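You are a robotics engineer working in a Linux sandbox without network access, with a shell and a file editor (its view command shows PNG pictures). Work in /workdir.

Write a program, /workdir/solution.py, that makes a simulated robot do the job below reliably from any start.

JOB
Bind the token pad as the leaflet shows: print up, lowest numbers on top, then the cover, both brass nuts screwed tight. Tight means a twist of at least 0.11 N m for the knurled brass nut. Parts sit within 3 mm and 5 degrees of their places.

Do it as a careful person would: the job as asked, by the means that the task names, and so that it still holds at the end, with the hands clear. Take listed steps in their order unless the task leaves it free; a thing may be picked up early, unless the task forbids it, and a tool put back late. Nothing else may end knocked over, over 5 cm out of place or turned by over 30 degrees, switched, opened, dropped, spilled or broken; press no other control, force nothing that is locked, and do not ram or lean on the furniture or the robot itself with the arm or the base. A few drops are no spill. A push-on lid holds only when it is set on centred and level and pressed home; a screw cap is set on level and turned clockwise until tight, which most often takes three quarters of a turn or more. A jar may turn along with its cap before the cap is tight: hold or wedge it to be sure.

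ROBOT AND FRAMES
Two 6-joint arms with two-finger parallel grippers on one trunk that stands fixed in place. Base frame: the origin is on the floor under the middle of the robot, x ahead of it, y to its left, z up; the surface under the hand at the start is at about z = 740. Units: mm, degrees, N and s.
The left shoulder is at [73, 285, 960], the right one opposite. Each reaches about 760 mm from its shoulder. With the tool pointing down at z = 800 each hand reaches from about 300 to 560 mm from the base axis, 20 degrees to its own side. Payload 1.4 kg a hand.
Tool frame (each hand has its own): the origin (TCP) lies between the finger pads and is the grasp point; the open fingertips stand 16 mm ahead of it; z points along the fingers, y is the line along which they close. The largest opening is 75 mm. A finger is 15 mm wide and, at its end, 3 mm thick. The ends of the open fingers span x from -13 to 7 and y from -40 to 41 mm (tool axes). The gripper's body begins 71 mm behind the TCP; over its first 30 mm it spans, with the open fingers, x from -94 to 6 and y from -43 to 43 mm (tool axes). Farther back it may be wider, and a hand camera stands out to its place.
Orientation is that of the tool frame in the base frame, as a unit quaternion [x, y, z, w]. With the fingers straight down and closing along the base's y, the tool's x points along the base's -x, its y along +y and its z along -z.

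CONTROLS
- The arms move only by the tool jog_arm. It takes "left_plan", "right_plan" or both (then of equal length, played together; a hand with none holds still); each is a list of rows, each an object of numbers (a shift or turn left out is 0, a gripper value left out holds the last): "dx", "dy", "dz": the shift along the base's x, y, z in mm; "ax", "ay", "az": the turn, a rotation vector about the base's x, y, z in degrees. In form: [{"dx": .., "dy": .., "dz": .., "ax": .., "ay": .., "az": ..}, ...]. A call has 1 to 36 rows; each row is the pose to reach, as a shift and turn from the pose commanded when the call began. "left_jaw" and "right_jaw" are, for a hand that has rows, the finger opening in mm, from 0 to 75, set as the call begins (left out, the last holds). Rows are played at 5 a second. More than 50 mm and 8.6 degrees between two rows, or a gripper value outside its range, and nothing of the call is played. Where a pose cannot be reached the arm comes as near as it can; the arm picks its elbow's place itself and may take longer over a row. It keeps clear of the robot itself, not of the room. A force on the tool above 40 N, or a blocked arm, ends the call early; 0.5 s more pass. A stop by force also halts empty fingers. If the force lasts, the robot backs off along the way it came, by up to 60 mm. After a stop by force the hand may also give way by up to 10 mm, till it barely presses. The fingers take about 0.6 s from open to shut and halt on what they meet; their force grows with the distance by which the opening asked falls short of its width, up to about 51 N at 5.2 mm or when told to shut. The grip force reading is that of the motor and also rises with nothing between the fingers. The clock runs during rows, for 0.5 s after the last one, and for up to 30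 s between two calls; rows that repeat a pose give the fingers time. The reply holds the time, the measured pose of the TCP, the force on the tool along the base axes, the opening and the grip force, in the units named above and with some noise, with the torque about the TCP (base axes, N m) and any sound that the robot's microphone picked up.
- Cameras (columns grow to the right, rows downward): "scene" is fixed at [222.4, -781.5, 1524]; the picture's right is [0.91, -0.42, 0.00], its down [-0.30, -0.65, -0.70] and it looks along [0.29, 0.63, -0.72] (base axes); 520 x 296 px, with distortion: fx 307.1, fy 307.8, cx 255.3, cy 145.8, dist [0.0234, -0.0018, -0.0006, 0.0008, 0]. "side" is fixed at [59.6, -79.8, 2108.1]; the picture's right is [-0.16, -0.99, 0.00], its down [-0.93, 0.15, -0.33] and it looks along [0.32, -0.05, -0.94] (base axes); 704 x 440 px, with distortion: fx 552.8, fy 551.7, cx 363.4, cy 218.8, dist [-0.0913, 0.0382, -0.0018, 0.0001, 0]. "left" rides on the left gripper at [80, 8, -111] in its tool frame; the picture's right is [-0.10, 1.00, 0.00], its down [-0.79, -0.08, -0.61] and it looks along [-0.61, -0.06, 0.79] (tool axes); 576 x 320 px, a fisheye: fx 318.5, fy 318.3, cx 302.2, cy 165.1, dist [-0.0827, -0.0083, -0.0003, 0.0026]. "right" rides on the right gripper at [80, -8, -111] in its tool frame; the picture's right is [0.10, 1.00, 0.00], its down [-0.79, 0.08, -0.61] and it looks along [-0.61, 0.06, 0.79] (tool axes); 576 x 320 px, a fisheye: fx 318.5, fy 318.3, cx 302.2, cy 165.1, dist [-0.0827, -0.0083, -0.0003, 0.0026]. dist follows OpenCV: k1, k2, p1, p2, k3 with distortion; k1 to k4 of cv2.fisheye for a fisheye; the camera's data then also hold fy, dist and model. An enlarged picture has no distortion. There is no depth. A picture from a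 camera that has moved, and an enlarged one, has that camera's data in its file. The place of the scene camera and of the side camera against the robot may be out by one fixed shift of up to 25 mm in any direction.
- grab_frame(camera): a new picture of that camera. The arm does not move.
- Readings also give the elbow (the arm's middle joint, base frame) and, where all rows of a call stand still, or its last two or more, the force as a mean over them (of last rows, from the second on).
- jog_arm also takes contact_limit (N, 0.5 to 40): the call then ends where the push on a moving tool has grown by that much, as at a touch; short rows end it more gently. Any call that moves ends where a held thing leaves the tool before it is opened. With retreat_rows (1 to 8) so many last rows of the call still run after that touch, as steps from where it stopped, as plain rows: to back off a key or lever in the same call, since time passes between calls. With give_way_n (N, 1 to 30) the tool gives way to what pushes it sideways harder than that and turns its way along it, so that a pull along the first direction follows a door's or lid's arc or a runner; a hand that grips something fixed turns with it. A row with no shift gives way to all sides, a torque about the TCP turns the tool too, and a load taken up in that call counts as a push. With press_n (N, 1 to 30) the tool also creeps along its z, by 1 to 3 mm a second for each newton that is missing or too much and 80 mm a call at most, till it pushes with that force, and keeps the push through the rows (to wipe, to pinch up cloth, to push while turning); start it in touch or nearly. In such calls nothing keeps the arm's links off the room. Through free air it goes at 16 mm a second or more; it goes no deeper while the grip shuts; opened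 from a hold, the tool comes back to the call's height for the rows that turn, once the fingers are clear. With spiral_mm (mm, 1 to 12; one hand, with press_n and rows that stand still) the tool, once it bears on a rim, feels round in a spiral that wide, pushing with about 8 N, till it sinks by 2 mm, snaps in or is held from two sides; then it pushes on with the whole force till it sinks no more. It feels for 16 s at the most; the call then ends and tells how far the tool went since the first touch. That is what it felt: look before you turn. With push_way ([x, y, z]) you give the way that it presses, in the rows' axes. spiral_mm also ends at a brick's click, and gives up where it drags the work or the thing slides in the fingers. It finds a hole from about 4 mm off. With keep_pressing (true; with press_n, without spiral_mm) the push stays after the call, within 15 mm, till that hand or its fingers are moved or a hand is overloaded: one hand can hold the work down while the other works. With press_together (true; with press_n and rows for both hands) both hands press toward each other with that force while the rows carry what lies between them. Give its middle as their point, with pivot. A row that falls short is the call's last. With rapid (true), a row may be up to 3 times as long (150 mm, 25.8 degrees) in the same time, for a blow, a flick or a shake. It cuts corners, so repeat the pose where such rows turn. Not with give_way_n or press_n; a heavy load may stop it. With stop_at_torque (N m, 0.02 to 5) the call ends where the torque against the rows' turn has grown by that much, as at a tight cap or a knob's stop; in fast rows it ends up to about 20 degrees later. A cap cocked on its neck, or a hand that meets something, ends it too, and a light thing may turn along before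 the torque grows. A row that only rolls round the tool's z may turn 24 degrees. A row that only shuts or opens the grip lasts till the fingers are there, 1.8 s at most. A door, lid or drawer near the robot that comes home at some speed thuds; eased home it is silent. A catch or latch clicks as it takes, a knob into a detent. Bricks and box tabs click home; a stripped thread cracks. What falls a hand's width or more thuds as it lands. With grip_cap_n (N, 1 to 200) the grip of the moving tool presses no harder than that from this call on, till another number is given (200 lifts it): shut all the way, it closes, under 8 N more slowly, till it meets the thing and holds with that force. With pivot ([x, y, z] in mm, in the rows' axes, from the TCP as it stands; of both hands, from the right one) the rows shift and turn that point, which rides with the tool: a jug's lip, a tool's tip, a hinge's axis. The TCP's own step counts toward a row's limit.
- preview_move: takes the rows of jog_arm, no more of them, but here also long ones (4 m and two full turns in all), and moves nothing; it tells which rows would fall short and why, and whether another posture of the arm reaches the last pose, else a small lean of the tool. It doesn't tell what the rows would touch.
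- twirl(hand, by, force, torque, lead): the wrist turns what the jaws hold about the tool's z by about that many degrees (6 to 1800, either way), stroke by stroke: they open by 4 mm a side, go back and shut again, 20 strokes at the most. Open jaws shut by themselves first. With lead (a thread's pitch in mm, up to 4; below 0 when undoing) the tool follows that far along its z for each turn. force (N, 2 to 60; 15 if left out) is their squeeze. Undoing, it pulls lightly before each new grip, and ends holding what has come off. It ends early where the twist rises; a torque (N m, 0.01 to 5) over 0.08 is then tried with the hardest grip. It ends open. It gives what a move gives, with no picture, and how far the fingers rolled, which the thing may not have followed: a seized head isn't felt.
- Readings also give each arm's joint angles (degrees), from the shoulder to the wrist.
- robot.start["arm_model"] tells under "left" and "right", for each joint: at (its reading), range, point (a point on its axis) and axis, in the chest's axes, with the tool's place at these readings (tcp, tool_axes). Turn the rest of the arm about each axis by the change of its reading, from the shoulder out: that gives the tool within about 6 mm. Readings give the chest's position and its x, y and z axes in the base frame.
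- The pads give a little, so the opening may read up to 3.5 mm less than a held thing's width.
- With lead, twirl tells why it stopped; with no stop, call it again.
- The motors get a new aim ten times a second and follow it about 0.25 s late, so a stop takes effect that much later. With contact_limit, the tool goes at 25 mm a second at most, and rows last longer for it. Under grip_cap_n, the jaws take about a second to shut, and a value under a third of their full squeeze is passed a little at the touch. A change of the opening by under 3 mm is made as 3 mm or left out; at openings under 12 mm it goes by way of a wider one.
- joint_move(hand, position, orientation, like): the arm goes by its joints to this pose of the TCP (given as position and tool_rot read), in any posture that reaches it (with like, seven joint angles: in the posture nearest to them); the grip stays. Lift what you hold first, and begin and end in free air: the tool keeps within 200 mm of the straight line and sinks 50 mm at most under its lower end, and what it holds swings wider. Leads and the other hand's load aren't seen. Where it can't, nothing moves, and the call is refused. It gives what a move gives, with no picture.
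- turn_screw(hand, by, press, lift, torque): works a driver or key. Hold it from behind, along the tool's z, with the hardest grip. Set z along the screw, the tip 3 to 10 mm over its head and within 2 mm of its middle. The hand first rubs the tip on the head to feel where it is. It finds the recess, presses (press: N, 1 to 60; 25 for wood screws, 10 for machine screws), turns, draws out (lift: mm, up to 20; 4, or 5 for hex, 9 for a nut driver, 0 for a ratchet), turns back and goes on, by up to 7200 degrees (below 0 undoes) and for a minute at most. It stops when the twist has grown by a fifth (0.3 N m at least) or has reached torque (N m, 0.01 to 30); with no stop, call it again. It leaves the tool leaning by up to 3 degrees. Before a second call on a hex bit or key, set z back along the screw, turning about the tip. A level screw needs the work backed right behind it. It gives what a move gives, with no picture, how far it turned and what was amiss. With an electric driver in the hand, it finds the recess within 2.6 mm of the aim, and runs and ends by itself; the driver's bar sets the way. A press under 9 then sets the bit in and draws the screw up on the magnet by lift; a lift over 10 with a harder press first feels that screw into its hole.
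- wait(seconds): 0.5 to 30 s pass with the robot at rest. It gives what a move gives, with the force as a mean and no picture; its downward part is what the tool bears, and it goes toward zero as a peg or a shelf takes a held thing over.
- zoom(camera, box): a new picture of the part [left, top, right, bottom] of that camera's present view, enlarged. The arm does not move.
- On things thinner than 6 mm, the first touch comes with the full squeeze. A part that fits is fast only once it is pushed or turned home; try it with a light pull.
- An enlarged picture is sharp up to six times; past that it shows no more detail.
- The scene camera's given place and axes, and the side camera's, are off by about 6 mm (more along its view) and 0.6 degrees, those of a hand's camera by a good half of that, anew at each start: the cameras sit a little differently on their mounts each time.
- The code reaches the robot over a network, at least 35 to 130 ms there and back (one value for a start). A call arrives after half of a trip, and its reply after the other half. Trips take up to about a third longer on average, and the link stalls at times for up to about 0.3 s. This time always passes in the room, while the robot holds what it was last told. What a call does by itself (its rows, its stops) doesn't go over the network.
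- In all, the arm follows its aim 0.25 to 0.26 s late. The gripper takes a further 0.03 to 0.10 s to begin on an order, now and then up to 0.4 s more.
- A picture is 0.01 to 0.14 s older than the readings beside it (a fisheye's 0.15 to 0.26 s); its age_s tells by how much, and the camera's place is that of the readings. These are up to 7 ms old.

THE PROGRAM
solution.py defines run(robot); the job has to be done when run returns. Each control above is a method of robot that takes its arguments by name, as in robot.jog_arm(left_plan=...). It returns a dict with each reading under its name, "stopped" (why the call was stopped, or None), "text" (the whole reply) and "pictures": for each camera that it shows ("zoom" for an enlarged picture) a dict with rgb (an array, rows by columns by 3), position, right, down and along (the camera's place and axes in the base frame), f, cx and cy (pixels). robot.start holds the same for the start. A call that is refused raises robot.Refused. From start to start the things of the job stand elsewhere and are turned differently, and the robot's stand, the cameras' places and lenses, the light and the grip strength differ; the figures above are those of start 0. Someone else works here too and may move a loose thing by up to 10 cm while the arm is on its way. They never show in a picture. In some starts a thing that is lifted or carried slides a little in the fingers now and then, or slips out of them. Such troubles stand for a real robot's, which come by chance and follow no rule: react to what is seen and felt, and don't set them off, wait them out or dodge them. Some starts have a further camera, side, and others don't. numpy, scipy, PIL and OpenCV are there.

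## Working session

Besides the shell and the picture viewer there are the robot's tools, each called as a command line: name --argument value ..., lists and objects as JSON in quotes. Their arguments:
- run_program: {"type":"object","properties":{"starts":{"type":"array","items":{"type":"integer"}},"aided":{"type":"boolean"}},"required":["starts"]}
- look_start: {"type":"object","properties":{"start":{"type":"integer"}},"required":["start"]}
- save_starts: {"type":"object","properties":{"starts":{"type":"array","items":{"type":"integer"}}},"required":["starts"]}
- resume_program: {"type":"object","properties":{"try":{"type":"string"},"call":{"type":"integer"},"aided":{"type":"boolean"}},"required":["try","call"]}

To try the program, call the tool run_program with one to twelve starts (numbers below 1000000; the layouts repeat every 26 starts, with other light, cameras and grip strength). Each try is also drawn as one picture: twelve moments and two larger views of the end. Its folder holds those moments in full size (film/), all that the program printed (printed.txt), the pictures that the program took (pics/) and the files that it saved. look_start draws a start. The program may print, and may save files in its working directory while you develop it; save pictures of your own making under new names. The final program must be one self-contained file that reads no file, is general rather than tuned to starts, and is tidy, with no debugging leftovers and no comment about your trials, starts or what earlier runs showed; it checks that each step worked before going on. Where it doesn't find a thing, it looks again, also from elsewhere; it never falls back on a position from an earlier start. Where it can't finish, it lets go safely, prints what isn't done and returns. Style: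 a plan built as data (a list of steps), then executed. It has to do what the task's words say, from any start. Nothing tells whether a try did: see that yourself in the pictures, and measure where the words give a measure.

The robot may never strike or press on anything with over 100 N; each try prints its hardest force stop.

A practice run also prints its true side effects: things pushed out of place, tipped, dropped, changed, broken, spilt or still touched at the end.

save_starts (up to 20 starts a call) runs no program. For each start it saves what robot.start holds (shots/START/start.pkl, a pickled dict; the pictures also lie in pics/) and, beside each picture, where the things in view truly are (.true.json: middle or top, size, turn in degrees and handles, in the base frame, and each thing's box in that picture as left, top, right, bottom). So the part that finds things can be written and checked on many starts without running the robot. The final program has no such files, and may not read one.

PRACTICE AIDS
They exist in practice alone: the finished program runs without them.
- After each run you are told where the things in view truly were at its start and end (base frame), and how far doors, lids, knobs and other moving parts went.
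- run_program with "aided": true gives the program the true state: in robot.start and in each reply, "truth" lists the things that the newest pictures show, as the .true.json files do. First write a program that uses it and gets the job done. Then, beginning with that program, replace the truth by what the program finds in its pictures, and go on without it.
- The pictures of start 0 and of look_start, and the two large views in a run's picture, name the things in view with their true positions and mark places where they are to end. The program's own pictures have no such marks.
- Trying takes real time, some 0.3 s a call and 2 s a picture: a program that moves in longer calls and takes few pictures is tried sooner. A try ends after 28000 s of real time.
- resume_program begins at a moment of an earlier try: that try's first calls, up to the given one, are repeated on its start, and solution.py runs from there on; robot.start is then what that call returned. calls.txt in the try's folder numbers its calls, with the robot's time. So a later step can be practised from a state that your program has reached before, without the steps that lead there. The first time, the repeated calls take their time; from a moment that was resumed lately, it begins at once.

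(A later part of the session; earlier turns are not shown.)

```bash
cd /workdir; mkdir -p dev; cat > dev/ov.py <<'E'
import pickle, json, glob, numpy as np, cv2
ims=[]
for s in range(28):
    d=pickle.load(open(f'shots/{s}/start.pkl','rb'))
    T={}
    for f in glob.glob(f'shots/{s}/pics/*.true.json'):
        for t in json.load(open(f))['things']:
            T[(t['name'],tuple(t['centre']))]=t
    print(s, list(d['pictures']), d['left_position'], d['right_position'], 'chest', d['chest position'], 'scene', d['pictures']['scene']['position'], d['pictures']['scene']['rgb'].shape, d['pictures']['left']['rgb'].shape)
    for k in sorted(T):
        t=T[k]; print('    ',t['name'],t['centre'],t['size'],t['yaw'],t['tilt'],t['foot_top_z'])
E
python3 dev/ov.py
```

```text
0 ['scene', 'right', 'left', 'side'] [272.6, 20.5, 954.1] [289.8, -267.5, 980.5] chest [0.0, 0.0, 959.8] scene [ 222.4 -781.5 1524. ] (296, 520, 3) (320, 576, 3)
     back board [492.0, -178.0, 767.0] [150.0, 54.0, 55.0] -77.0 0 [740.0, 795.0]
     blue token wad [608.0, 23.0, 745.0] [150.0, 54.0, 10.0] -124.0 0 [740.0, 750.0]
     cover rest [601.0, -179.0, 747.0] [112.0, 40.0, 14.0] -84.0 0 [740.0, 754.0]
     green token wad [321.0, -291.0, 745.0] [150.0, 54.0, 10.0] 174.0 0 [740.0, 750.0]
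     knurled brass nut [648.0, 178.0, 745.0] [22.0, 22.0, 11.0] -53.0 0 [740.0, 751.0]
     knurled brass nut [663.0, -483.0, 745.0] [22.0, 22.0, 11.0] 33.0 0 [740.0, 751.0]
     pink token wad [480.0, -463.0, 745.0] [150.0, 54.0, 10.0] -11.0 0 [740.0, 750.0]
     red pad cover [601.0, -179.0, 755.0] [150.0, 54.0, 3.0] -84.0 0 [754.0, 757.0]
     yellow token wad [329.0, -61.0, 745.0] [150.0, 54.0, 10.0] 60.0 0 [740.0, 750.0]
1 ['scene', 'right', 'left', 'side'] [296.3, 154.8, 1024.8] [308.7, -128.6, 954.7] chest [-0.1, 0.1, 960.1] scene [ 129.6  788.2 1506.4] (296, 520, 3) (320, 576, 3)
     back board [453.0, 80.0, 767.0] [150.0, 54.0, 55.0] -84.0 0 [740.0, 795.0]
     blue token wad [681.0, 407.0, 745.0] [150.0, 54.0, 10.0] 24.0 0 [740.0, 750.0]
     green token wad [588.0, -180.0, 745.0] [150.0, 54.0, 10.0] -74.0 0 [740.0, 750.0]
     knurled brass nut [424.0, 215.0, 745.0] [22.0, 22.0, 11.0] -19.0 0 [740.0, 751.0]
     knurled brass nut [659.0, 68.0, 745.0] [22.0, 22.0, 11.0] -69.0 0 [740.0, 751.0]
     pink token wad [318.0, 40.0, 745.0] [150.0, 54.0, 10.0] 156.0 0 [740.0, 750.0]
     red pad cover [584.0, 37.0, 755.0] [150.0, 54.0, 3.0] -81.0 0 [754.0, 757.0]
     yellow token wad [453.0, 386.0, 745.0] [150.0, 54.0, 10.0] -45.0 0 [740.0, 750.0]
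2 ['scene', 'right', 'left', 'side'] [315.4, 352.5, 952.4] [303.0, -422.1, 1021.0] chest [0.0, -0.0, 960.0] scene [ 920.2  302.9 1556.3] (296, 520, 3) (320, 576, 3)
     back board [316.0, -337.0, 767.0] [150.0, 54.0, 55.0] 105.0 0 [740.0, 795.0]
     blue token wad [452.0, -141.0, 745.0] [150.0, 54.0, 10.0] 34.0 0 [740.0, 750.0]
     green token wad [487.0, -300.0, 745.0] [150.0, 54.0, 10.0] -138.0 0 [740.0, 750.0]
     knurled brass nut [564.0, 122.0, 745.0] [22.0, 22.0, 11.0] -25.0 0 [740.0, 751.0]
     knurled brass nut [567.0, -490.0, 745.0] [22.0, 22.0, 11.0] 15.0 0 [740.0, 751.0]
     pink token wad [638.0, -368.0, 745.0] [150.0, 54.0, 10.0] -108.0 0 [740.0, 750.0]
     red pad cover [628.0, -160.0, 755.0] [150.0, 54.0, 3.0] -111.0 0 [754.0, 757.0]
     yellow token wad [472.0, 51.0, 745.0] [150.0, 54.0, 10.0] -65.0 0 [740.0, 750.0]
3 ['scene', 'right', 'left', 'side'] [317.5, 102.1, 954.9] [332.0, -212.3, 954.2] chest [0.1, 0.2, 960.0] scene [ 716.1  640.6 1368.4] (296, 520, 3) (320, 576, 3)
     back board [437.0, -53.0, 767.0] [150.0, 54.0, 55.0] 28.0 0 [740.0, 795.0]
     blue token wad [600.0, 133.0, 745.0] [150.0, 54.0, 10.0] 114.0 0 [740.0, 750.0]
     green token wad [434.0, -371.0, 745.0] [150.0, 54.0, 10.0] -137.0 0 [740.0, 750.0]
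     knurled brass nut [368.0, -251.0, 745.0] [22.0, 22.0, 11.0] -129.0 0 [740.0, 751.0]
     knurled brass nut [504.0, 326.0, 745.0] [22.0, 22.0, 11.0] 44.0 0 [740.0, 751.0]
     pink token wad [593.0, -268.0, 745.0] [150.0, 54.0, 10.0] 118.0 0 [740.0, 750.0]
     red pad cover [582.0, -77.0, 755.0] [150.0, 54.0, 3.0] -104.0 0 [754.0, 757.0]
     yellow token wad [424.0, 179.0, 745.0] [150.0, 54.0, 10.0] 168.0 0 [740.0, 750.0]
4 ['scene', 'right', 'left', 'side'] [323.8, 87.5, 953.9] [354.8, -292.1, 954.5] chest [0.0, 0.0, 960.0] scene [ 821.2 -407.3 1668.5] (296, 520, 3) (320, 576, 3)
     back board [306.0, -128.0, 767.0] [150.0, 54.0, 55.0] -129.0 0 [740.0, 795.0]
     blue token wad [628.0, 156.0, 745.0] [150.0, 54.0, 10.0] -88.0 0 [740.0, 750.0]
     green token wad [553.0, -471.0, 745.0] [150.0, 54.0, 10.0] 143.0 0 [740.0, 750.0]
     knurled brass nut [457.0, -80.0, 745.0] [22.0, 22.0, 11.0] -7.0 0 [740.0, 751.0]
     knurled brass nut [457.0, 386.0, 745.0] [22.0, 22.0, 11.0] 126.0 0 [740.0, 751.0]
     pink token wad [576.0, -175.0, 745.0] [150.0, 54.0, 10.0] 118.0 0 [740.0, 750.0]
     red pad cover [610.0, -10.0, 755.0] [150.0, 54.0, 3.0] -90.0 0 [754.0, 757.0]
     yellow token wad [435.0, 115.0, 745.0] [150.0, 54.0, 10.0] 90.0 0 [740.0, 750.0]
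5 ['scene', 'right', 'left', 'side'] [273.4, 14.9, 955.5] [317.9, -234.2, 994.7] chest [0.0, 0.0, 960.2] scene [ 815.4  534.4 1483.7] (296, 520, 3) (320, 576, 3)
     back board [401.0, -98.0, 767.0] [150.0, 54.0, 55.0] 176.0 0 [740.0, 795.0]
     blue token wad [661.0, 211.0, 745.0] [150.0, 54.0, 10.0] -8.0 0 [740.0, 750.0]
     cover rest [573.0, 6.0, 747.0] [112.0, 40.0, 14.0] -59.0 0 [740.0, 754.0]
     green token wad [552.0, -244.0, 745.0] [150.0, 54.0, 10.0] -176.0 0 [740.0, 750.0]
     knurled brass nut [520.0, -178.0, 745.0] [22.0, 22.0, 11.0] -29.0 0 [740.0, 751.0]
     knurled brass nut [675.0, 294.0, 745.0] [22.0, 22.0, 11.0] -161.0 0 [740.0, 751.0]
     pink token wad [506.0, -500.0, 745.0] [150.0, 54.0, 10.0] 9.0 0 [740.0, 750.0]
     red pad cover [573.0, 6.0, 755.0] [150.0, 54.0, 3.0] -59.0 0 [754.0, 757.0]
     yellow token wad [383.0, 189.0, 745.0] [150.0, 54.0, 10.0] 125.0 0 [740.0, 750.0]
6 ['scene', 'right', 'left', 'side'] [310.5, 124.5, 984.8] [334.8, -208.1, 986.1] chest [0.0, 0.0, 960.0] scene [ 882.  -167.2 1622.7] (296, 520, 3) (320, 576, 3)
     back board [480.0, -13.0, 767.0] [150.0, 54.0, 55.0] 172.0 0 [740.0, 795.0]
     blue token wad [525.0, 298.0, 745.0] [150.0, 54.0, 10.0] -128.0 0 [740.0, 750.0]
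     green token wad [345.0, -125.0, 745.0] [150.0, 54.0, 10.0] -98.0 0 [740.0, 750.0]
     knurled brass nut [509.0, -147.0, 745.0] [22.0, 22.0, 11.0] 101.0 0 [740.0, 751.0]
     knurled brass nut [570.0, 187.0, 745.0] [22.0, 22.0, 11.0] -154.0 0 [740.0, 751.0]
     pink token wad [599.0, -290.0, 745.0] [150.0, 54.0, 10.0] -52.0 0 [740.0, 750.0]
     red pad cover [634.0, 21.0, 755.0] [150.0, 54.0, 3.0] -103.0 0 [754.0, 757.0]
     yellow token wad [348.0, 117.0, 745.0] [150.0, 54.0, 10.0] -135.0 0 [740.0, 750.0]
7 ['scene', 'right', 'left', 'side'] [292.5, 420.2, 953.5] [345.9, -192.9, 954.1] chest [-0.1, -0.1, 959.9] scene [ 390.7  776.7 1437.7] (296, 520, 3) (320, 576, 3)
     back board [545.0, -218.0, 767.0] [150.0, 54.0, 55.0] -58.0 0 [740.0, 795.0]
     blue token wad [693.0, 317.0, 745.0] [150.0, 54.0, 10.0] -72.0 0 [740.0, 750.0]
     cover rest [578.0, -26.0, 747.0] [112.0, 40.0, 14.0] -87.0 0 [740.0, 754.0]
     green token wad [459.0, -35.0, 745.0] [150.0, 54.0, 10.0] -54.0 0 [740.0, 750.0]
     knurled brass nut [390.0, 358.0, 745.0] [22.0, 22.0, 11.0] 106.0 0 [740.0, 751.0]
     knurled brass nut [610.0, -364.0, 745.0] [22.0, 22.0, 11.0] -57.0 0 [740.0, 751.0]
     pink token wad [415.0, -384.0, 745.0] [150.0, 54.0, 10.0] 84.0 0 [740.0, 750.0]
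     red pad cover [578.0, -26.0, 755.0] [150.0, 54.0, 3.0] -87.0 0 [754.0, 757.0]
     yellow token wad [543.0, 173.0, 745.0] [150.0, 54.0, 10.0] -139.0 0 [740.0, 750.0]
8 ['scene', 'right', 'left', 'side'] [305.9, 385.2, 953.2] [293.1, -263.0, 954.6] chest [0.1, 0.1, 960.1] scene [ 942.2  666.3 1844.4] (296, 520, 3) (320, 576, 3)
     back board [374.0, -71.0, 767.0] [150.0, 54.0, 55.0] -126.0 0 [740.0, 795.0]
     blue token wad [528.0, 329.0, 745.0] [150.0, 54.0, 10.0] 178.0 0 [740.0, 750.0]
     cover rest [520.0, -50.0, 747.0] [112.0, 40.0, 14.0] -106.0 0 [740.0, 754.0]
     green token wad [395.0, -280.0, 745.0] [150.0, 54.0, 10.0] 41.0 0 [740.0, 750.0]
     knurled brass nut [502.0, -366.0, 745.0] [22.0, 22.0, 11.0] -48.0 0 [740.0, 751.0]
     knurled brass nut [560.0, 108.0, 745.0] [22.0, 22.0, 11.0] 23.0 0 [740.0, 751.0]
     pink token wad [636.0, -545.0, 745.0] [150.0, 54.0, 10.0] 127.0 0 [740.0, 750.0]
     red pad cover [520.0, -50.0, 755.0] [150.0, 54.0, 3.0] -106.0 0 [754.0, 757.0]
     yellow token wad [345.0, 124.0, 745.0] [150.0, 54.0, 10.0] -80.0 0 [740.0, 750.0]
9 ['scene', 'right', 'left', 'side'] [296.7, 404.0, 953.4] [327.9, -218.5, 954.5] chest [-0.0, 0.0, 960.0] scene [ 692.9  652.3 1481.3] (296, 520, 3) (320, 576, 3)
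     back board [509.0, -59.0, 767.0] [150.0, 54.0, 55.0] 99.0 0 [740.0, 795.0]
     blue token wad [540.0, 213.0, 745.0] [150.0, 54.0, 10.0] 31.0 0 [740.0, 750.0]
     green token wad [416.0, -325.0, 745.0] [150.0, 54.0, 10.0] -174.0 0 [740.0, 750.0]
     knurled brass nut [345.0, 94.0, 745.0] [22.0, 22.0, 11.0] -20.0 0 [740.0, 751.0]
     knurled brass nut [480.0, -182.0, 745.0] [22.0, 22.0, 11.0] 54.0 0 [740.0, 751.0]
     pink token wad [656.0, -317.0, 745.0] [150.0, 54.0, 10.0] -78.0 0 [740.0, 750.0]
     red pad cover [618.0, -6.0, 755.0] [150.0, 54.0, 3.0] -74.0 0 [754.0, 757.0]
     yellow token wad [364.0, -122.0, 745.0] [150.0, 54.0, 10.0] -157.0 0 [740.0, 750.0]
10 ['scene', 'right', 'left', 'side'] [311.6, 363.2, 953.5] [247.9, -304.6, 1015.5] chest [-0.0, 0.1, 960.1] scene [ -14.3  699.2 1831.3] (296, 520, 3) (320, 576, 3)
     back board [576.0, -226.0, 767.0] [150.0, 54.0, 55.0] -127.0 0 [740.0, 795.0]
     blue token wad [321.0, 37.0, 745.0] [150.0, 54.0, 10.0] -40.0 0 [740.0, 750.0]
     cover rest [555.0, 58.0, 747.0] [112.0, 40.0, 14.0] -93.0 0 [740.0, 754.0]
     green token wad [324.0, -187.0, 745.0] [150.0, 54.0, 10.0] 150.0 0 [740.0, 750.0]
     knurled brass nut [481.0, -26.0, 745.0] [22.0, 22.0, 11.0] -72.0 0 [740.0, 751.0]
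     knurled brass nut [482.0, -250.0, 745.0] [22.0, 22.0, 11.0] 176.0 0 [740.0, 751.0]
     pink token wad [368.0, -422.0, 745.0] [150.0, 54.0, 10.0] -163.0 0 [740.0, 750.0]
     red pad cover [555.0, 58.0, 755.0] [150.0, 54.0, 3.0] -93.0 0 [754.0, 757.0]
     yellow token wad [274.0, 238.0, 745.0] [150.0, 54.0, 10.0] -125.0 0 [740.0, 750.0]
11 ['scene', 'right', 'left', 'side'] [318.1, 105.7, 978.0] [352.8, -181.4, 953.7] chest [-0.1, 0.0, 959.9] scene [ 748.6  404.4 1608.7] (296, 520, 3) (320, 576, 3)
     back board [426.0, -150.0, 767.0] [150.0, 54.0, 55.0] -3.0 0 [740.0, 795.0]
     blue token wad [647.0, 250.0, 745.0] [150.0, 54.0, 10.0] -86.0 0 [740.0, 750.0]
     cover rest [642.0, 16.0, 747.0] [112.0, 40.0, 14.0] -124.0 0 [740.0, 754.0]
     green token wad [433.0, -289.0, 745.0] [150.0, 54.0, 10.0] -25.0 0 [740.0, 750.0]
     knurled brass nut [502.0, 298.0, 745.0] [22.0, 22.0, 11.0] 61.0 0 [740.0, 751.0]
     knurled brass nut [637.0, -139.0, 745.0] [22.0, 22.0, 11.0] 114.0 0 [740.0, 751.0]
     pink token wad [449.0, -25.0, 745.0] [150.0, 54.0, 10.0] 100.0 0 [740.0, 750.0]
     red pad cover [642.0, 16.0, 755.0] [150.0, 54.0, 3.0] -124.0 0 [754.0, 757.0]
     yellow token wad [436.0, 142.0, 745.0] [150.0, 54.0, 10.0] -37.0 0 [740.0, 750.0]
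12 ['scene', 'right', 'left', 'side'] [259.4, 90.9, 1005.9] [326.4, -216.3, 954.6] chest [-0.1, -0.2, 960.0] scene [ 847.6 -498.3 1485.3] (296, 520, 3) (320, 576, 3)
     back board [336.0, 1.0, 767.0] [150.0, 54.0, 55.0] 27.0 0 [740.0, 795.0]
     blue token wad [597.0, 194.0, 745.0] [150.0, 54.0, 10.0] -41.0 0 [740.0, 750.0]
     cover rest [602.0, 26.0, 747.0] [112.0, 40.0, 14.0] -79.0 0 [740.0, 754.0]
     green token wad [425.0, -122.0, 745.0] [150.0, 54.0, 10.0] -169.0 0 [740.0, 750.0]
     knurled brass nut [516.0, 16.0, 745.0] [22.0, 22.0, 11.0] -52.0 0 [740.0, 751.0]
     knurled brass nut [543.0, -395.0, 745.0] [22.0, 22.0, 11.0] -86.0 0 [740.0, 751.0]
     pink token wad [609.0, -202.0, 745.0] [150.0, 54.0, 10.0] 81.0 0 [740.0, 750.0]
     red pad cover [602.0, 26.0, 755.0] [150.0, 54.0, 3.0] -79.0 0 [754.0, 757.0]
     yellow token wad [402.0, 300.0, 745.0] [150.0, 54.0, 10.0] 76.0 0 [740.0, 750.0]
13 ['scene', 'right', 'left', 'side'] [269.6, 49.3, 955.4] [275.0, -189.8, 1016.2] chest [-0.1, -0.1, 960.0] scene [ 191.7  623.6 1426.2] (296, 520, 3) (320, 576, 3)
     back board [472.0, -68.0, 767.0] [150.0, 54.0, 55.0] 180.0 0 [740.0, 795.0]
     blue token wad [498.0, 115.0, 745.0] [150.0, 54.0, 10.0] 0.0 0 [740.0, 750.0]
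     green token wad [334.0, -229.0, 745.0] [150.0, 54.0, 10.0] -180.0 0 [740.0, 750.0]
     knurled brass nut [441.0, -155.0, 745.0] [22.0, 22.0, 11.0] 78.0 0 [740.0, 751.0]
     knurled brass nut [499.0, 210.0, 745.0] [22.0, 22.0, 11.0] -6.0 0 [740.0, 751.0]
     pink token wad [663.0, -285.0, 745.0] [150.0, 54.0, 10.0] 140.0 0 [740.0, 750.0]
     red pad cover [614.0, -112.0, 755.0] [150.0, 54.0, 3.0] -97.0 0 [754.0, 757.0]
     yellow token wad [322.0, 166.0, 745.0] [150.0, 54.0, 10.0] 9.0 0 [740.0, 750.0]
14 ['scene', 'right', 'left', 'side'] [314.1, 356.4, 952.0] [298.9, -297.1, 1011.1] chest [0.0, -0.0, 959.9] scene [ 128.6 -778.2 1408. ] (296, 520, 3) (320, 576, 3)
     back board [482.0, -190.0, 767.0] [150.0, 54.0, 55.0] -93.0 0 [740.0, 795.0]
     blue token wad [665.0, 80.0, 745.0] [150.0, 54.0, 10.0] 161.0 0 [740.0, 750.0]
     green token wad [489.0, -477.0, 745.0] [150.0, 54.0, 10.0] -71.0 0 [740.0, 750.0]
     knurled brass nut [465.0, -328.0, 745.0] [22.0, 22.0, 11.0] 79.0 0 [740.0, 751.0]
     knurled brass nut [485.0, -43.0, 745.0] [22.0, 22.0, 11.0] -89.0 0 [740.0, 751.0]
     pink token wad [628.0, -401.0, 745.0] [150.0, 54.0, 10.0] 72.0 0 [740.0, 750.0]
     red pad cover [607.0, -90.0, 755.0] [150.0, 54.0, 3.0] -80.0 0 [754.0, 757.0]
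     yellow token wad [337.0, -20.0, 745.0] [150.0, 54.0, 10.0] 11.0 0 [740.0, 750.0]
15 ['scene', 'right', 'left', 'side'] [306.8, 383.3, 952.2] [299.4, -256.3, 976.4] chest [0.0, -0.2, 960.1] scene [  95.2  612.3 1953.2] (296, 520, 3) (320, 576, 3)
     back board [400.0, -106.0, 767.0] [150.0, 54.0, 55.0] -121.0 0 [740.0, 795.0]
     blue token wad [571.0, 44.0, 745.0] [150.0, 54.0, 10.0] -75.0 0 [740.0, 750.0]
     green token wad [483.0, -292.0, 745.0] [150.0, 54.0, 10.0] 29.0 0 [740.0, 750.0]
     knurled brass nut [394.0, 76.0, 745.0] [22.0, 22.0, 11.0] 125.0 0 [740.0, 751.0]
     knurled brass nut [663.0, -270.0, 745.0] [22.0, 22.0, 11.0] 132.0 0 [740.0, 751.0]
     pink token wad [682.0, -454.0, 745.0] [150.0, 54.0, 10.0] -176.0 0 [740.0, 750.0]
     red pad cover [664.0, -89.0, 755.0] [150.0, 54.0, 3.0] -93.0 0 [754.0, 757.0]
     yellow token wad [563.0, 222.0, 745.0] [150.0, 54.0, 10.0] 64.0 0 [740.0, 750.0]
16 ['scene', 'right', 'left', 'side'] [323.3, 82.0, 954.0] [314.1, -238.4, 989.4] chest [0.0, -0.1, 959.9] scene [ 239.8  839.7 1611. ] (296, 520, 3) (320, 576, 3)
     back board [519.0, -85.0, 767.0] [150.0, 54.0, 55.0] -76.0 0 [740.0, 795.0]
     blue token wad [336.0, 141.0, 745.0] [150.0, 54.0, 10.0] 133.0 0 [740.0, 750.0]
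     green token wad [351.0, -183.0, 745.0] [150.0, 54.0, 10.0] -19.0 0 [740.0, 750.0]
     knurled brass nut [498.0, 126.0, 745.0] [22.0, 22.0, 11.0] 97.0 0 [740.0, 751.0]
     knurled brass nut [669.0, -332.0, 745.0] [22.0, 22.0, 11.0] 136.0 0 [740.0, 751.0]
     pink token wad [549.0, -299.0, 745.0] [150.0, 54.0, 10.0] 61.0 0 [740.0, 750.0]
     red pad cover [611.0, -73.0, 755.0] [150.0, 54.0, 3.0] -92.0 0 [754.0, 757.0]
     yellow token wad [376.0, -30.0, 745.0] [150.0, 54.0, 10.0] 108.0 0 [740.0, 750.0]
17 ['scene', 'right', 'left', 'side'] [272.8, 19.0, 955.5] [291.1, -267.7, 1021.9] chest [-0.1, 0.1, 960.1] scene [   54.7 -1057.1  1664.8] (296, 520, 3) (320, 576, 3)
     back board [516.0, -98.0, 767.0] [150.0, 54.0, 55.0] -119.0 0 [740.0, 795.0]
     blue token wad [578.0, 242.0, 745.0] [150.0, 54.0, 10.0] -112.0 0 [740.0, 750.0]
     green token wad [317.0, -237.0, 745.0] [150.0, 54.0, 10.0] 26.0 0 [740.0, 750.0]
     knurled brass nut [380.0, 249.0, 745.0] [22.0, 22.0, 11.0] -68.0 0 [740.0, 751.0]
     knurled brass nut [519.0, -207.0, 745.0] [22.0, 22.0, 11.0] 57.0 0 [740.0, 751.0]
     pink token wad [535.0, -440.0, 745.0] [150.0, 54.0, 10.0] 53.0 0 [740.0, 750.0]
     red pad cover [683.0, -171.0, 755.0] [150.0, 54.0, 3.0] -65.0 0 [754.0, 757.0]
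     yellow token wad [424.0, 82.0, 745.0] [150.0, 54.0, 10.0] -112.0 0 [740.0, 750.0]
18 ['scene', 'right', 'left', 'side'] [312.3, 115.3, 954.9] [341.5, -197.2, 951.5] chest [0.0, 0.1, 959.9] scene [ 732.4 -627.9 1551.5] (296, 520, 3) (320, 576, 3)
     back board [434.0, 162.0, 767.0] [150.0, 54.0, 55.0] -21.0 0 [740.0, 795.0]
     blue token wad [616.0, 91.0, 745.0] [150.0, 54.0, 10.0] -166.0 0 [740.0, 750.0]
     green token wad [402.0, -330.0, 745.0] [150.0, 54.0, 10.0] -83.0 0 [740.0, 750.0]
     knurled brass nut [567.0, 212.0, 745.0] [22.0, 22.0, 11.0] -7.0 0 [740.0, 751.0]
     knurled brass nut [585.0, -499.0, 745.0] [22.0, 22.0, 11.0] -168.0 0 [740.0, 751.0]
     pink token wad [620.0, -262.0, 745.0] [150.0, 54.0, 10.0] -49.0 0 [740.0, 750.0]
     red pad cover [531.0, -60.0, 755.0] [150.0, 54.0, 3.0] -111.0 0 [754.0, 757.0]
     yellow token wad [321.0, -8.0, 745.0] [150.0, 54.0, 10.0] 161.0 0 [740.0, 750.0]
19 ['scene', 'right', 'left', 'side'] [298.8, 148.4, 984.1] [311.7, -116.2, 985.6] chest [0.0, -0.0, 960.0] scene [ 913.8  354.7 1599.1] (296, 520, 3) (320, 576, 3)
     back board [485.0, 65.0, 767.0] [150.0, 54.0, 55.0] -132.0 0 [740.0, 795.0]
     blue token wad [615.0, 340.0, 745.0] [150.0, 54.0, 10.0] -54.0 0 [740.0, 750.0]
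     green token wad [364.0, -203.0, 745.0] [150.0, 54.0, 10.0] -73.0 0 [740.0, 750.0]
     knurled brass nut [254.0, 30.0, 745.0] [22.0, 22.0, 11.0] -75.0 0 [740.0, 751.0]
     knurled brass nut [490.0, 337.0, 745.0] [22.0, 22.0, 11.0] -36.0 0 [740.0, 751.0]
     pink token wad [617.0, -106.0, 745.0] [150.0, 54.0, 10.0] 44.0 0 [740.0, 750.0]
     red pad cover [635.0, 130.0, 755.0] [150.0, 54.0, 3.0] -62.0 0 [754.0, 757.0]
     yellow token wad [404.0, 311.0, 745.0] [150.0, 54.0, 10.0] -74.0 0 [740.0, 750.0]
20 ['scene', 'right', 'left', 'side'] [306.1, 385.1, 952.4] [300.2, -255.6, 989.0] chest [-0.0, -0.0, 960.1] scene [ 791.5  626.8 1412.3] (296, 520, 3) (320, 576, 3)
     back board [478.0, -94.0, 767.0] [150.0, 54.0, 55.0] 146.0 0 [740.0, 795.0]
     blue token wad [635.0, 126.0, 745.0] [150.0, 54.0, 10.0] -104.0 0 [740.0, 750.0]
     green token wad [370.0, -351.0, 745.0] [150.0, 54.0, 10.0] 29.0 0 [740.0, 750.0]
     knurled brass nut [402.0, 58.0, 745.0] [22.0, 22.0, 11.0] 20.0 0 [740.0, 751.0]
     knurled brass nut [588.0, -267.0, 745.0] [22.0, 22.0, 11.0] 42.0 0 [740.0, 751.0]
     pink token wad [592.0, -368.0, 745.0] [150.0, 54.0, 10.0] 15.0 0 [740.0, 750.0]
     red pad cover [630.0, -59.0, 755.0] [150.0, 54.0, 3.0] -87.0 0 [754.0, 757.0]
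     yellow token wad [400.0, 198.0, 745.0] [150.0, 54.0, 10.0] 58.0 0 [740.0, 750.0]
21 ['scene', 'right', 'left', 'side'] [260.6, 461.9, 1015.3] [305.0, -136.8, 982.8] chest [-0.3, 0.3, 959.8] scene [ 837.5  690.3 1412.9] (296, 520, 3) (320, 576, 3)
     back board [463.0, 4.0, 767.0] [150.0, 54.0, 55.0] -91.0 0 [740.0, 795.0]
     blue token wad [619.0, 367.0, 745.0] [150.0, 54.0, 10.0] -17.0 0 [740.0, 750.0]
     cover rest [603.0, 35.0, 747.0] [112.0, 40.0, 14.0] -103.0 0 [740.0, 754.0]
     green token wad [333.0, -40.0, 745.0] [150.0, 54.0, 10.0] -103.0 0 [740.0, 750.0]
     knurled brass nut [411.0, -136.0, 745.0] [22.0, 22.0, 11.0] 117.0 0 [740.0, 751.0]
     knurled brass nut [512.0, 199.0, 745.0] [22.0, 22.0, 11.0] -40.0 0 [740.0, 751.0]
     pink token wad [644.0, -168.0, 745.0] [150.0, 54.0, 10.0] 90.0 0 [740.0, 750.0]
     red pad cover [603.0, 35.0, 755.0] [150.0, 54.0, 3.0] -103.0 0 [754.0, 757.0]
     yellow token wad [376.0, 205.0, 745.0] [150.0, 54.0, 10.0] -62.0 0 [740.0, 750.0]
22 ['scene', 'right', 'left', 'side'] [316.2, 99.5, 955.1] [325.4, -223.5, 977.9] chest [-0.2, -0.0, 960.0] scene [ 784.9 -835.6 1712.3] (296, 520, 3) (320, 576, 3)
     back board [463.0, -104.0, 767.0] [150.0, 54.0, 55.0] 64.0 0 [740.0, 795.0]
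     blue token wad [603.0, 103.0, 745.0] [150.0, 54.0, 10.0] -25.0 0 [740.0, 750.0]
     green token wad [368.0, -287.0, 745.0] [150.0, 54.0, 10.0] -88.0 0 [740.0, 750.0]
     knurled brass nut [307.0, -362.0, 745.0] [22.0, 22.0, 11.0] -15.0 0 [740.0, 751.0]
     knurled brass nut [466.0, 321.0, 745.0] [22.0, 22.0, 11.0] 39.0 0 [740.0, 751.0]
     pink token wad [615.0, -313.0, 745.0] [150.0, 54.0, 10.0] -148.0 0 [740.0, 750.0]
     red pad cover [572.0, -116.0, 755.0] [150.0, 54.0, 3.0] -89.0 0 [754.0, 757.0]
     yellow token wad [394.0, 68.0, 745.0] [150.0, 54.0, 10.0] -170.0 0 [740.0, 750.0]
23 ['scene', 'right', 'left', 'side'] [304.4, 135.9, 954.3] [309.9, -125.1, 954.3] chest [0.1, -0.1, 960.0] scene [ 132.2  419.1 1634.4] (296, 520, 3) (320, 576, 3)
     back board [424.0, 137.0, 767.0] [150.0, 54.0, 55.0] 173.0 0 [740.0, 795.0]
     blue token wad [481.0, 21.0, 745.0] [150.0, 54.0, 10.0] -154.0 0 [740.0, 750.0]
     cover rest [615.0, 12.0, 747.0] [112.0, 40.0, 14.0] -91.0 0 [740.0, 754.0]
     green token wad [419.0, -198.0, 745.0] [150.0, 54.0, 10.0] -147.0 0 [740.0, 750.0]
     knurled brass nut [359.0, -381.0, 745.0] [22.0, 22.0, 11.0] -68.0 0 [740.0, 751.0]
     knurled brass nut [667.0, 318.0, 745.0] [22.0, 22.0, 11.0] 22.0 0 [740.0, 751.0]
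     pink token wad [683.0, -328.0, 745.0] [150.0, 54.0, 10.0] -71.0 0 [740.0, 750.0]
     red pad cover [615.0, 12.0, 755.0] [150.0, 54.0, 3.0] -91.0 0 [754.0, 757.0]
     yellow token wad [373.0, 333.0, 745.0] [150.0, 54.0, 10.0] -151.0 0 [740.0, 750.0]
24 ['scene', 'right', 'left', 'side'] [272.5, 20.7, 955.8] [271.4, -286.7, 954.9] chest [-0.0, 0.1, 960.1] scene [   24.4 -1187.4  1595.5] (296, 520, 3) (320, 576, 3)
     back board [498.0, -142.0, 767.0] [150.0, 54.0, 55.0] -93.0 0 [740.0, 795.0]
     blue token wad [523.0, 46.0, 745.0] [150.0, 54.0, 10.0] -15.0 0 [740.0, 750.0]
     cover rest [621.0, -182.0, 747.0] [112.0, 40.0, 14.0] -89.0 0 [740.0, 754.0]
     green token wad [316.0, -178.0, 745.0] [150.0, 54.0, 10.0] 153.0 0 [740.0, 750.0]
     knurled brass nut [305.0, -348.0, 745.0] [22.0, 22.0, 11.0] 10.0 0 [740.0, 751.0]
     knurled brass nut [681.0, 52.0, 745.0] [22.0, 22.0, 11.0] -55.0 0 [740.0, 751.0]
     pink token wad [526.0, -450.0, 745.0] [150.0, 54.0, 10.0] -103.0 0 [740.0, 750.0]
     red pad cover [621.0, -182.0, 755.0] [150.0, 54.0, 3.0] -89.0 0 [754.0, 757.0]
     yellow token wad [271.0, -7.0, 745.0] [150.0, 54.0, 10.0] 85.0 0 [740.0, 750.0]
25 ['scene', 'right', 'left', 'side'] [319.0, 229.0, 954.8] [279.4, -438.8, 1014.9] chest [0.0, -0.1, 960.0] scene [ 270.1 -911.4 1807.9] (296, 520, 3) (320, 576, 3)
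     back board [474.0, 164.0, 767.0] [150.0, 54.0, 55.0] -167.0 0 [740.0, 795.0]
     blue token wad [550.0, 17.0, 745.0] [150.0, 54.0, 10.0] 177.0 0 [740.0, 750.0]
     green token wad [476.0, -229.0, 745.0] [150.0, 54.0, 10.0] -41.0 0 [740.0, 750.0]
     knurled brass nut [480.0, 245.0, 745.0] [22.0, 22.0, 11.0] 122.0 0 [740.0, 751.0]
     knurled brass nut [653.0, -278.0, 745.0] [22.0, 22.0, 11.0] -62.0 0 [740.0, 751.0]
     pink token wad [451.0, -70.0, 745.0] [150.0, 54.0, 10.0] 3.0 0 [740.0, 750.0]
     red pad cover [623.0, -130.0, 755.0] [150.0, 54.0, 3.0] -111.0 0 [754.0, 757.0]
     yellow token wad [716.0, 185.0, 745.0] [150.0, 54.0, 10.0] 2.0 0 [740.0, 750.0]
26 ['scene', 'right', 'left', 'side'] [272.3, 25.5, 953.9] [322.4, -356.7, 994.2] chest [0.1, 0.0, 959.9] scene [ 813.1  246.5 1594.7] (296, 520, 3) (320, 576, 3)
     back board [491.0, -178.0, 767.0] [150.0, 54.0, 55.0] -77.0 0 [740.0, 795.0]
     blue token wad [608.0, 23.0, 745.0] [150.0, 54.0, 10.0] -124.0 0 [740.0, 750.0]
     green token wad [320.0, -291.0, 745.0] [150.0, 54.0, 10.0] 174.0 0 [740.0, 750.0]
     knurled brass nut [648.0, 178.0, 745.0] [22.0, 22.0, 11.0] -53.0 0 [740.0, 751.0]
     knurled brass nut [663.0, -483.0, 745.0] [22.0, 22.0, 11.0] 33.0 0 [740.0, 751.0]
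     pink token wad [480.0, -463.0, 745.0] [150.0, 54.0, 10.0] -11.0 0 [740.0, 750.0]
     red pad cover [601.0, -179.0, 755.0] [150.0, 54.0, 3.0] -84.0 0 [754.0, 757.0]
     yellow token wad [329.0, -62.0, 745.0] [150.0, 54.0, 10.0] 60.0 0 [740.0, 750.0]
27 ['scene', 'right', 'left', 'side'] [354.3, 173.4, 954.4] [309.3, -126.9, 1004.3] chest [0.0, 0.0, 960.0] scene [-291.2  896.7 1662.7] (296, 520, 3) (320, 576, 3)
     back board [453.0, 80.0, 767.0] [150.0, 54.0, 55.0] -84.0 0 [740.0, 795.0]
     blue token wad [681.0, 407.0, 745.0] [150.0, 54.0, 10.0] 24.0 0 [740.0, 750.0]
     green token wad [588.0, -180.0, 745.0] [150.0, 54.0, 10.0] -74.0 0 [740.0, 750.0]
     knurled brass nut [424.0, 215.0, 745.0] [22.0, 22.0, 11.0] -19.0 0 [740.0, 751.0]
     knurled brass nut [659.0, 68.0, 745.0] [22.0, 22.0, 11.0] -69.0 0 [740.0, 751.0]
     pink token wad [318.0, 40.0, 745.0] [150.0, 54.0, 10.0] 156.0 0 [740.0, 750.0]
     red pad cover [584.0, 37.0, 755.0] [150.0, 54.0, 3.0] -81.0 0 [754.0, 757.0]
     yellow token wad [453.0, 386.0, 745.0] [150.0, 54.0, 10.0] -45.0 0 [740.0, 750.0]
```

```bash
cd /workdir; cat > solution.py <<'E'
def run(robot):
    for box in ([235,35,425,165],[245,55,340,130],[330,45,425,120],[250,95,345,165],[330,110,425,160],[330,165,420,255],[255,170,335,225],[460,135,500,170]):
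        r=robot.zoom(camera='side',box=box)
        p=r['pictures']['zoom']
        print({k:(v if k!='rgb' else v.shape) for k,v in p.items()})
        print(r['text'])
    r=robot.zoom(camera='right',box=[270,140,400,250])
    p=r['pictures']['zoom']
    print({k:(v if k!='rgb' else v.shape) for k,v in p.items()})
    r=robot.zoom(camera='left',box=[170,30,320,140])
    r=robot.zoom(camera='scene',box=[215,130,305,195])
    print(r.keys())
    print([a for a in dir(robot)])
    print(robot.start.get('truth'))
E
```

```text
(no output)
```

run_program --starts '[0]' --aided true

```text
start 0: the program ran to its end; ended at 1 s after 11 calls; force stops 0; side effects: none; picture: runs/003_start0/film.png
truly, at the start (base frame, mm): back board middle [492.0, -178.0, 767.0], turned -77.0 degrees; blue token wad middle [608.0, 23.0, 745.0], turned -124.0 degrees; green token wad middle [321.0, -291.0, 745.0], turned 174.0 degrees; yellow token wad middle [329.0, -61.0, 745.0], turned 60.0 degrees; pink token wad middle [480.0, -463.0, 745.0], turned -11.0 degrees; red pad cover middle [601.0, -179.0, 755.0], turned -84.0 degrees; knurled brass nut middle [648.0, 178.0, 745.0], turned -53.0 degrees; knurled brass nut middle [663.0, -483.0, 745.0], turned 33.0 degrees; cover rest middle [601.0, -179.0, 747.0], turned -84.0 degrees
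truly, at the end (base frame, mm): back board middle [492.0, -178.0, 767.0], turned -77.0 degrees; blue token wad middle [608.0, 23.0, 745.0], turned -124.0 degrees; green token wad middle [321.0, -291.0, 745.0], turned 174.0 degrees; yellow token wad middle [329.0, -61.0, 745.0], turned 60.0 degrees; pink token wad middle [480.0, -463.0, 745.0], turned -11.0 degrees; red pad cover middle [601.0, -179.0, 755.0], turned -84.0 degrees; knurled brass nut middle [648.0, 178.0, 745.0], turned -53.0 degrees; knurled brass nut middle [663.0, -483.0, 745.0], turned 33.0 degrees; cover rest middle [601.0, -179.0, 747.0], turned -84.0 degrees
7.99 times; it has an f, cx and cy of its own
{'position': array([  59.6,  -79.8, 2108.1]), 'right': array([-0.1621, -0.9868,  0.    ]), 'down': array([-0.9321,  0.1531, -0.3284]), 'along': array([ 0.3241, -0.0532, -0.9445]), 'f': 6880.2, 'cx': -1106.8, 'cy': 1051.5, 'age_s': 0.056, 'rgb': (442, 704, 3)}
12.45 times; it has an f, cx and cy of its own
{'position': array([ 209.1, -277.3, 1090.7]), 'right': array([-0.0964,  0.9954,  0.0035]), 'down': array([0.7865, 0.0741, 0.6132]), 'along': array([ 0.61  ,  0.0618, -0.79  ]), 'f': 1323.7, 'cx': 138.2, 'cy': 152.1, 'age_s': 0.195, 'rgb': (576, 576, 3)}
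dict_keys(['stopped', 'text', '4.55 times; it has an f, cx and cy of its own', 'truth', 'pictures'])
['Refused', '__class__', '__copy__', '__deepcopy__', '__delattr__', '__dict__', '__dir__', '__doc__', '__eq__', '__firstlineno__', '__format__', '__ge__', '__getattr__', '__getattribute__', '__getstate__', '__gt__', '__hash__', '__init__', '__init_subclass__', '__le__', '__lt__', '__module__', '__ne__', '__new__', '__reduce__', '__reduce_ex__', '__repr__', '__setattr__', '__sizeof__', '__static_attributes__', '__str__', '__subclasshook__', '__weakref__', '_answer', '_n', 'start']
[{'name': 'back board', 'centre': [492.0, -178.0, 767.0], 'size': [150.0, 54.0, 55.0], 'yaw': -77.0, 'tilt': 0, 'foot_top_z': [740.0, 795.0]}, {'name': 'blue token wad', 'centre': [608.0, 23.0, 745.0], 'size': [150.0, 54.0, 10.0], 'yaw': -124.0, 'tilt': 0, 'foot_top_z': [740.0, 750.0]}, {'name': 'green token wad', 'centre': [321.0, -291.0, 745.0], 'size': [150.0, 54.0, 10.0], 'yaw': 174.0, 'tilt': 0, 'foot_top_z': [740.0, 750.0]}, {'name': 'yellow token wad', 'centre': [329.0, -61.0, 745.0], 'size': [150.0, 54.0, 10.0], 'yaw': 60.0, 'tilt': 0, 'foot_top_z': [740.0, 750.0]}, {'name': 'pink token wad', 'centre': [480.0, -463.0, 745.0], 'size': [150.0, 54.0, 10.0], 'yaw': -11.0, 'tilt': 0, 'foot_top_z': [740.0, 750.0]}, {'name': 'red pad cover', 'centre': [601.0, -179.0, 755.0], 'size': [150.0, 54.0, 3.0], 'yaw': -84.0, 'tilt': 0, 'foot_top_z': [754.0, 757.0]}, {'name': 'knurled brass nut', 'centre': [648.0, 178.0, 745.0], 'size': [22.0, 22.0, 11.0], 'yaw': -53.0, 'tilt': 0, 'foot_top_z': [740.0, 751.0]}, {'name': 'knurled brass nut', 'centre': [663.0, -483.0, 745.0], 'size': [22.0, 22.0, 11.0], 'yaw': 33.0, 'tilt': 0, 'foot_top_z': [740.0, 751.0]}, {'name': 'cover rest', 'centre': [601.0, -179.0, 747.0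], 'size': [112.0, 40.0, 14.0], 'yaw': -84.0, 'tilt': 0, 'foot_top_z': [740.0, 754.0]}]
```

```bash
cd /workdir; ls -R runs/003_start0; cat runs/003_start0/calls.txt; cat runs/003_start0/printed.txt | head -5
```

```text
runs/003_start0:
calls.txt
film
film.png
pics
printed.txt
solution.py

runs/003_start0/film:
00_0s.png
01_0s.png
02_0s.png
03_0s.png
04_0s.png
05_0s.png
06_1s.png
07_1s.png
08_1s.png
09_1s.png
10_1s.png
11_1s.png

runs/003_start0/pics:
000_left.json
000_left.png
000_right.json
000_right.png
000_scene.json
000_scene.png
000_side.json
000_side.png
001_zoom.json
001_zoom.png
002_zoom.json
002_zoom.png
003_zoom.json
003_zoom.png
004_zoom.json
004_zoom.png
005_zoom.json
005_zoom.png
006_zoom.json
006_zoom.png
007_zoom.json
007_zoom.png
008_zoom.json
008_zoom.png
009_zoom.json
009_zoom.png
010_zoom.json
010_zoom.png
011_zoom.json
011_zoom.png
1 0.1 s zoom
2 0.1 s zoom
3 0.2 s zoom
4 0.2 s zoom
5 0.3 s zoom
6 0.3 s zoom
7 0.4 s zoom
8 0.5 s zoom
9 0.5 s zoom
10 0.6 s zoom
11 0.6 s zoom
{'position': array([  59.6,  -79.8, 2108.1]), 'right': array([-0.1621, -0.9868,  0.    ]), 'down': array([-0.9321,  0.1531, -0.3284]), 'along': array([ 0.3241, -0.0532, -0.9445]), 'f': 1842.8, 'cx': 465.1, 'cy': 621.3, 'age_s': 0.065, 'rgb': (442, 704, 3)}
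3.33 times; it has an f, cx and cy of its own
{'position': array([  59.6,  -79.8, 2108.1]), 'right': array([-0.1621, -0.9868,  0.    ]), 'down': array([-0.9321,  0.1531, -0.3284]), 'along': array([ 0.3241, -0.0532, -0.9445]), 'f': 3183.3, 'cx': 764.1, 'cy': 954.5, 'age_s': 0.049, 'rgb': (442, 704, 3)}
5.76 times; it has an f, cx and cy of its own
{'position': array([  59.6,  -79.8, 2108.1]), 'right': array([-0.1621, -0.9868,  0.    ]), 'down': array([-0.9321,  0.1531, -0.3284]), 'along': array([ 0.3241, -0.0532, -0.9445]), 'f': 3194.1, 'cx': 269.7, 'cy': 1014.5, 'age_s': 0.099, 'rgb': (442, 704, 3)}
```

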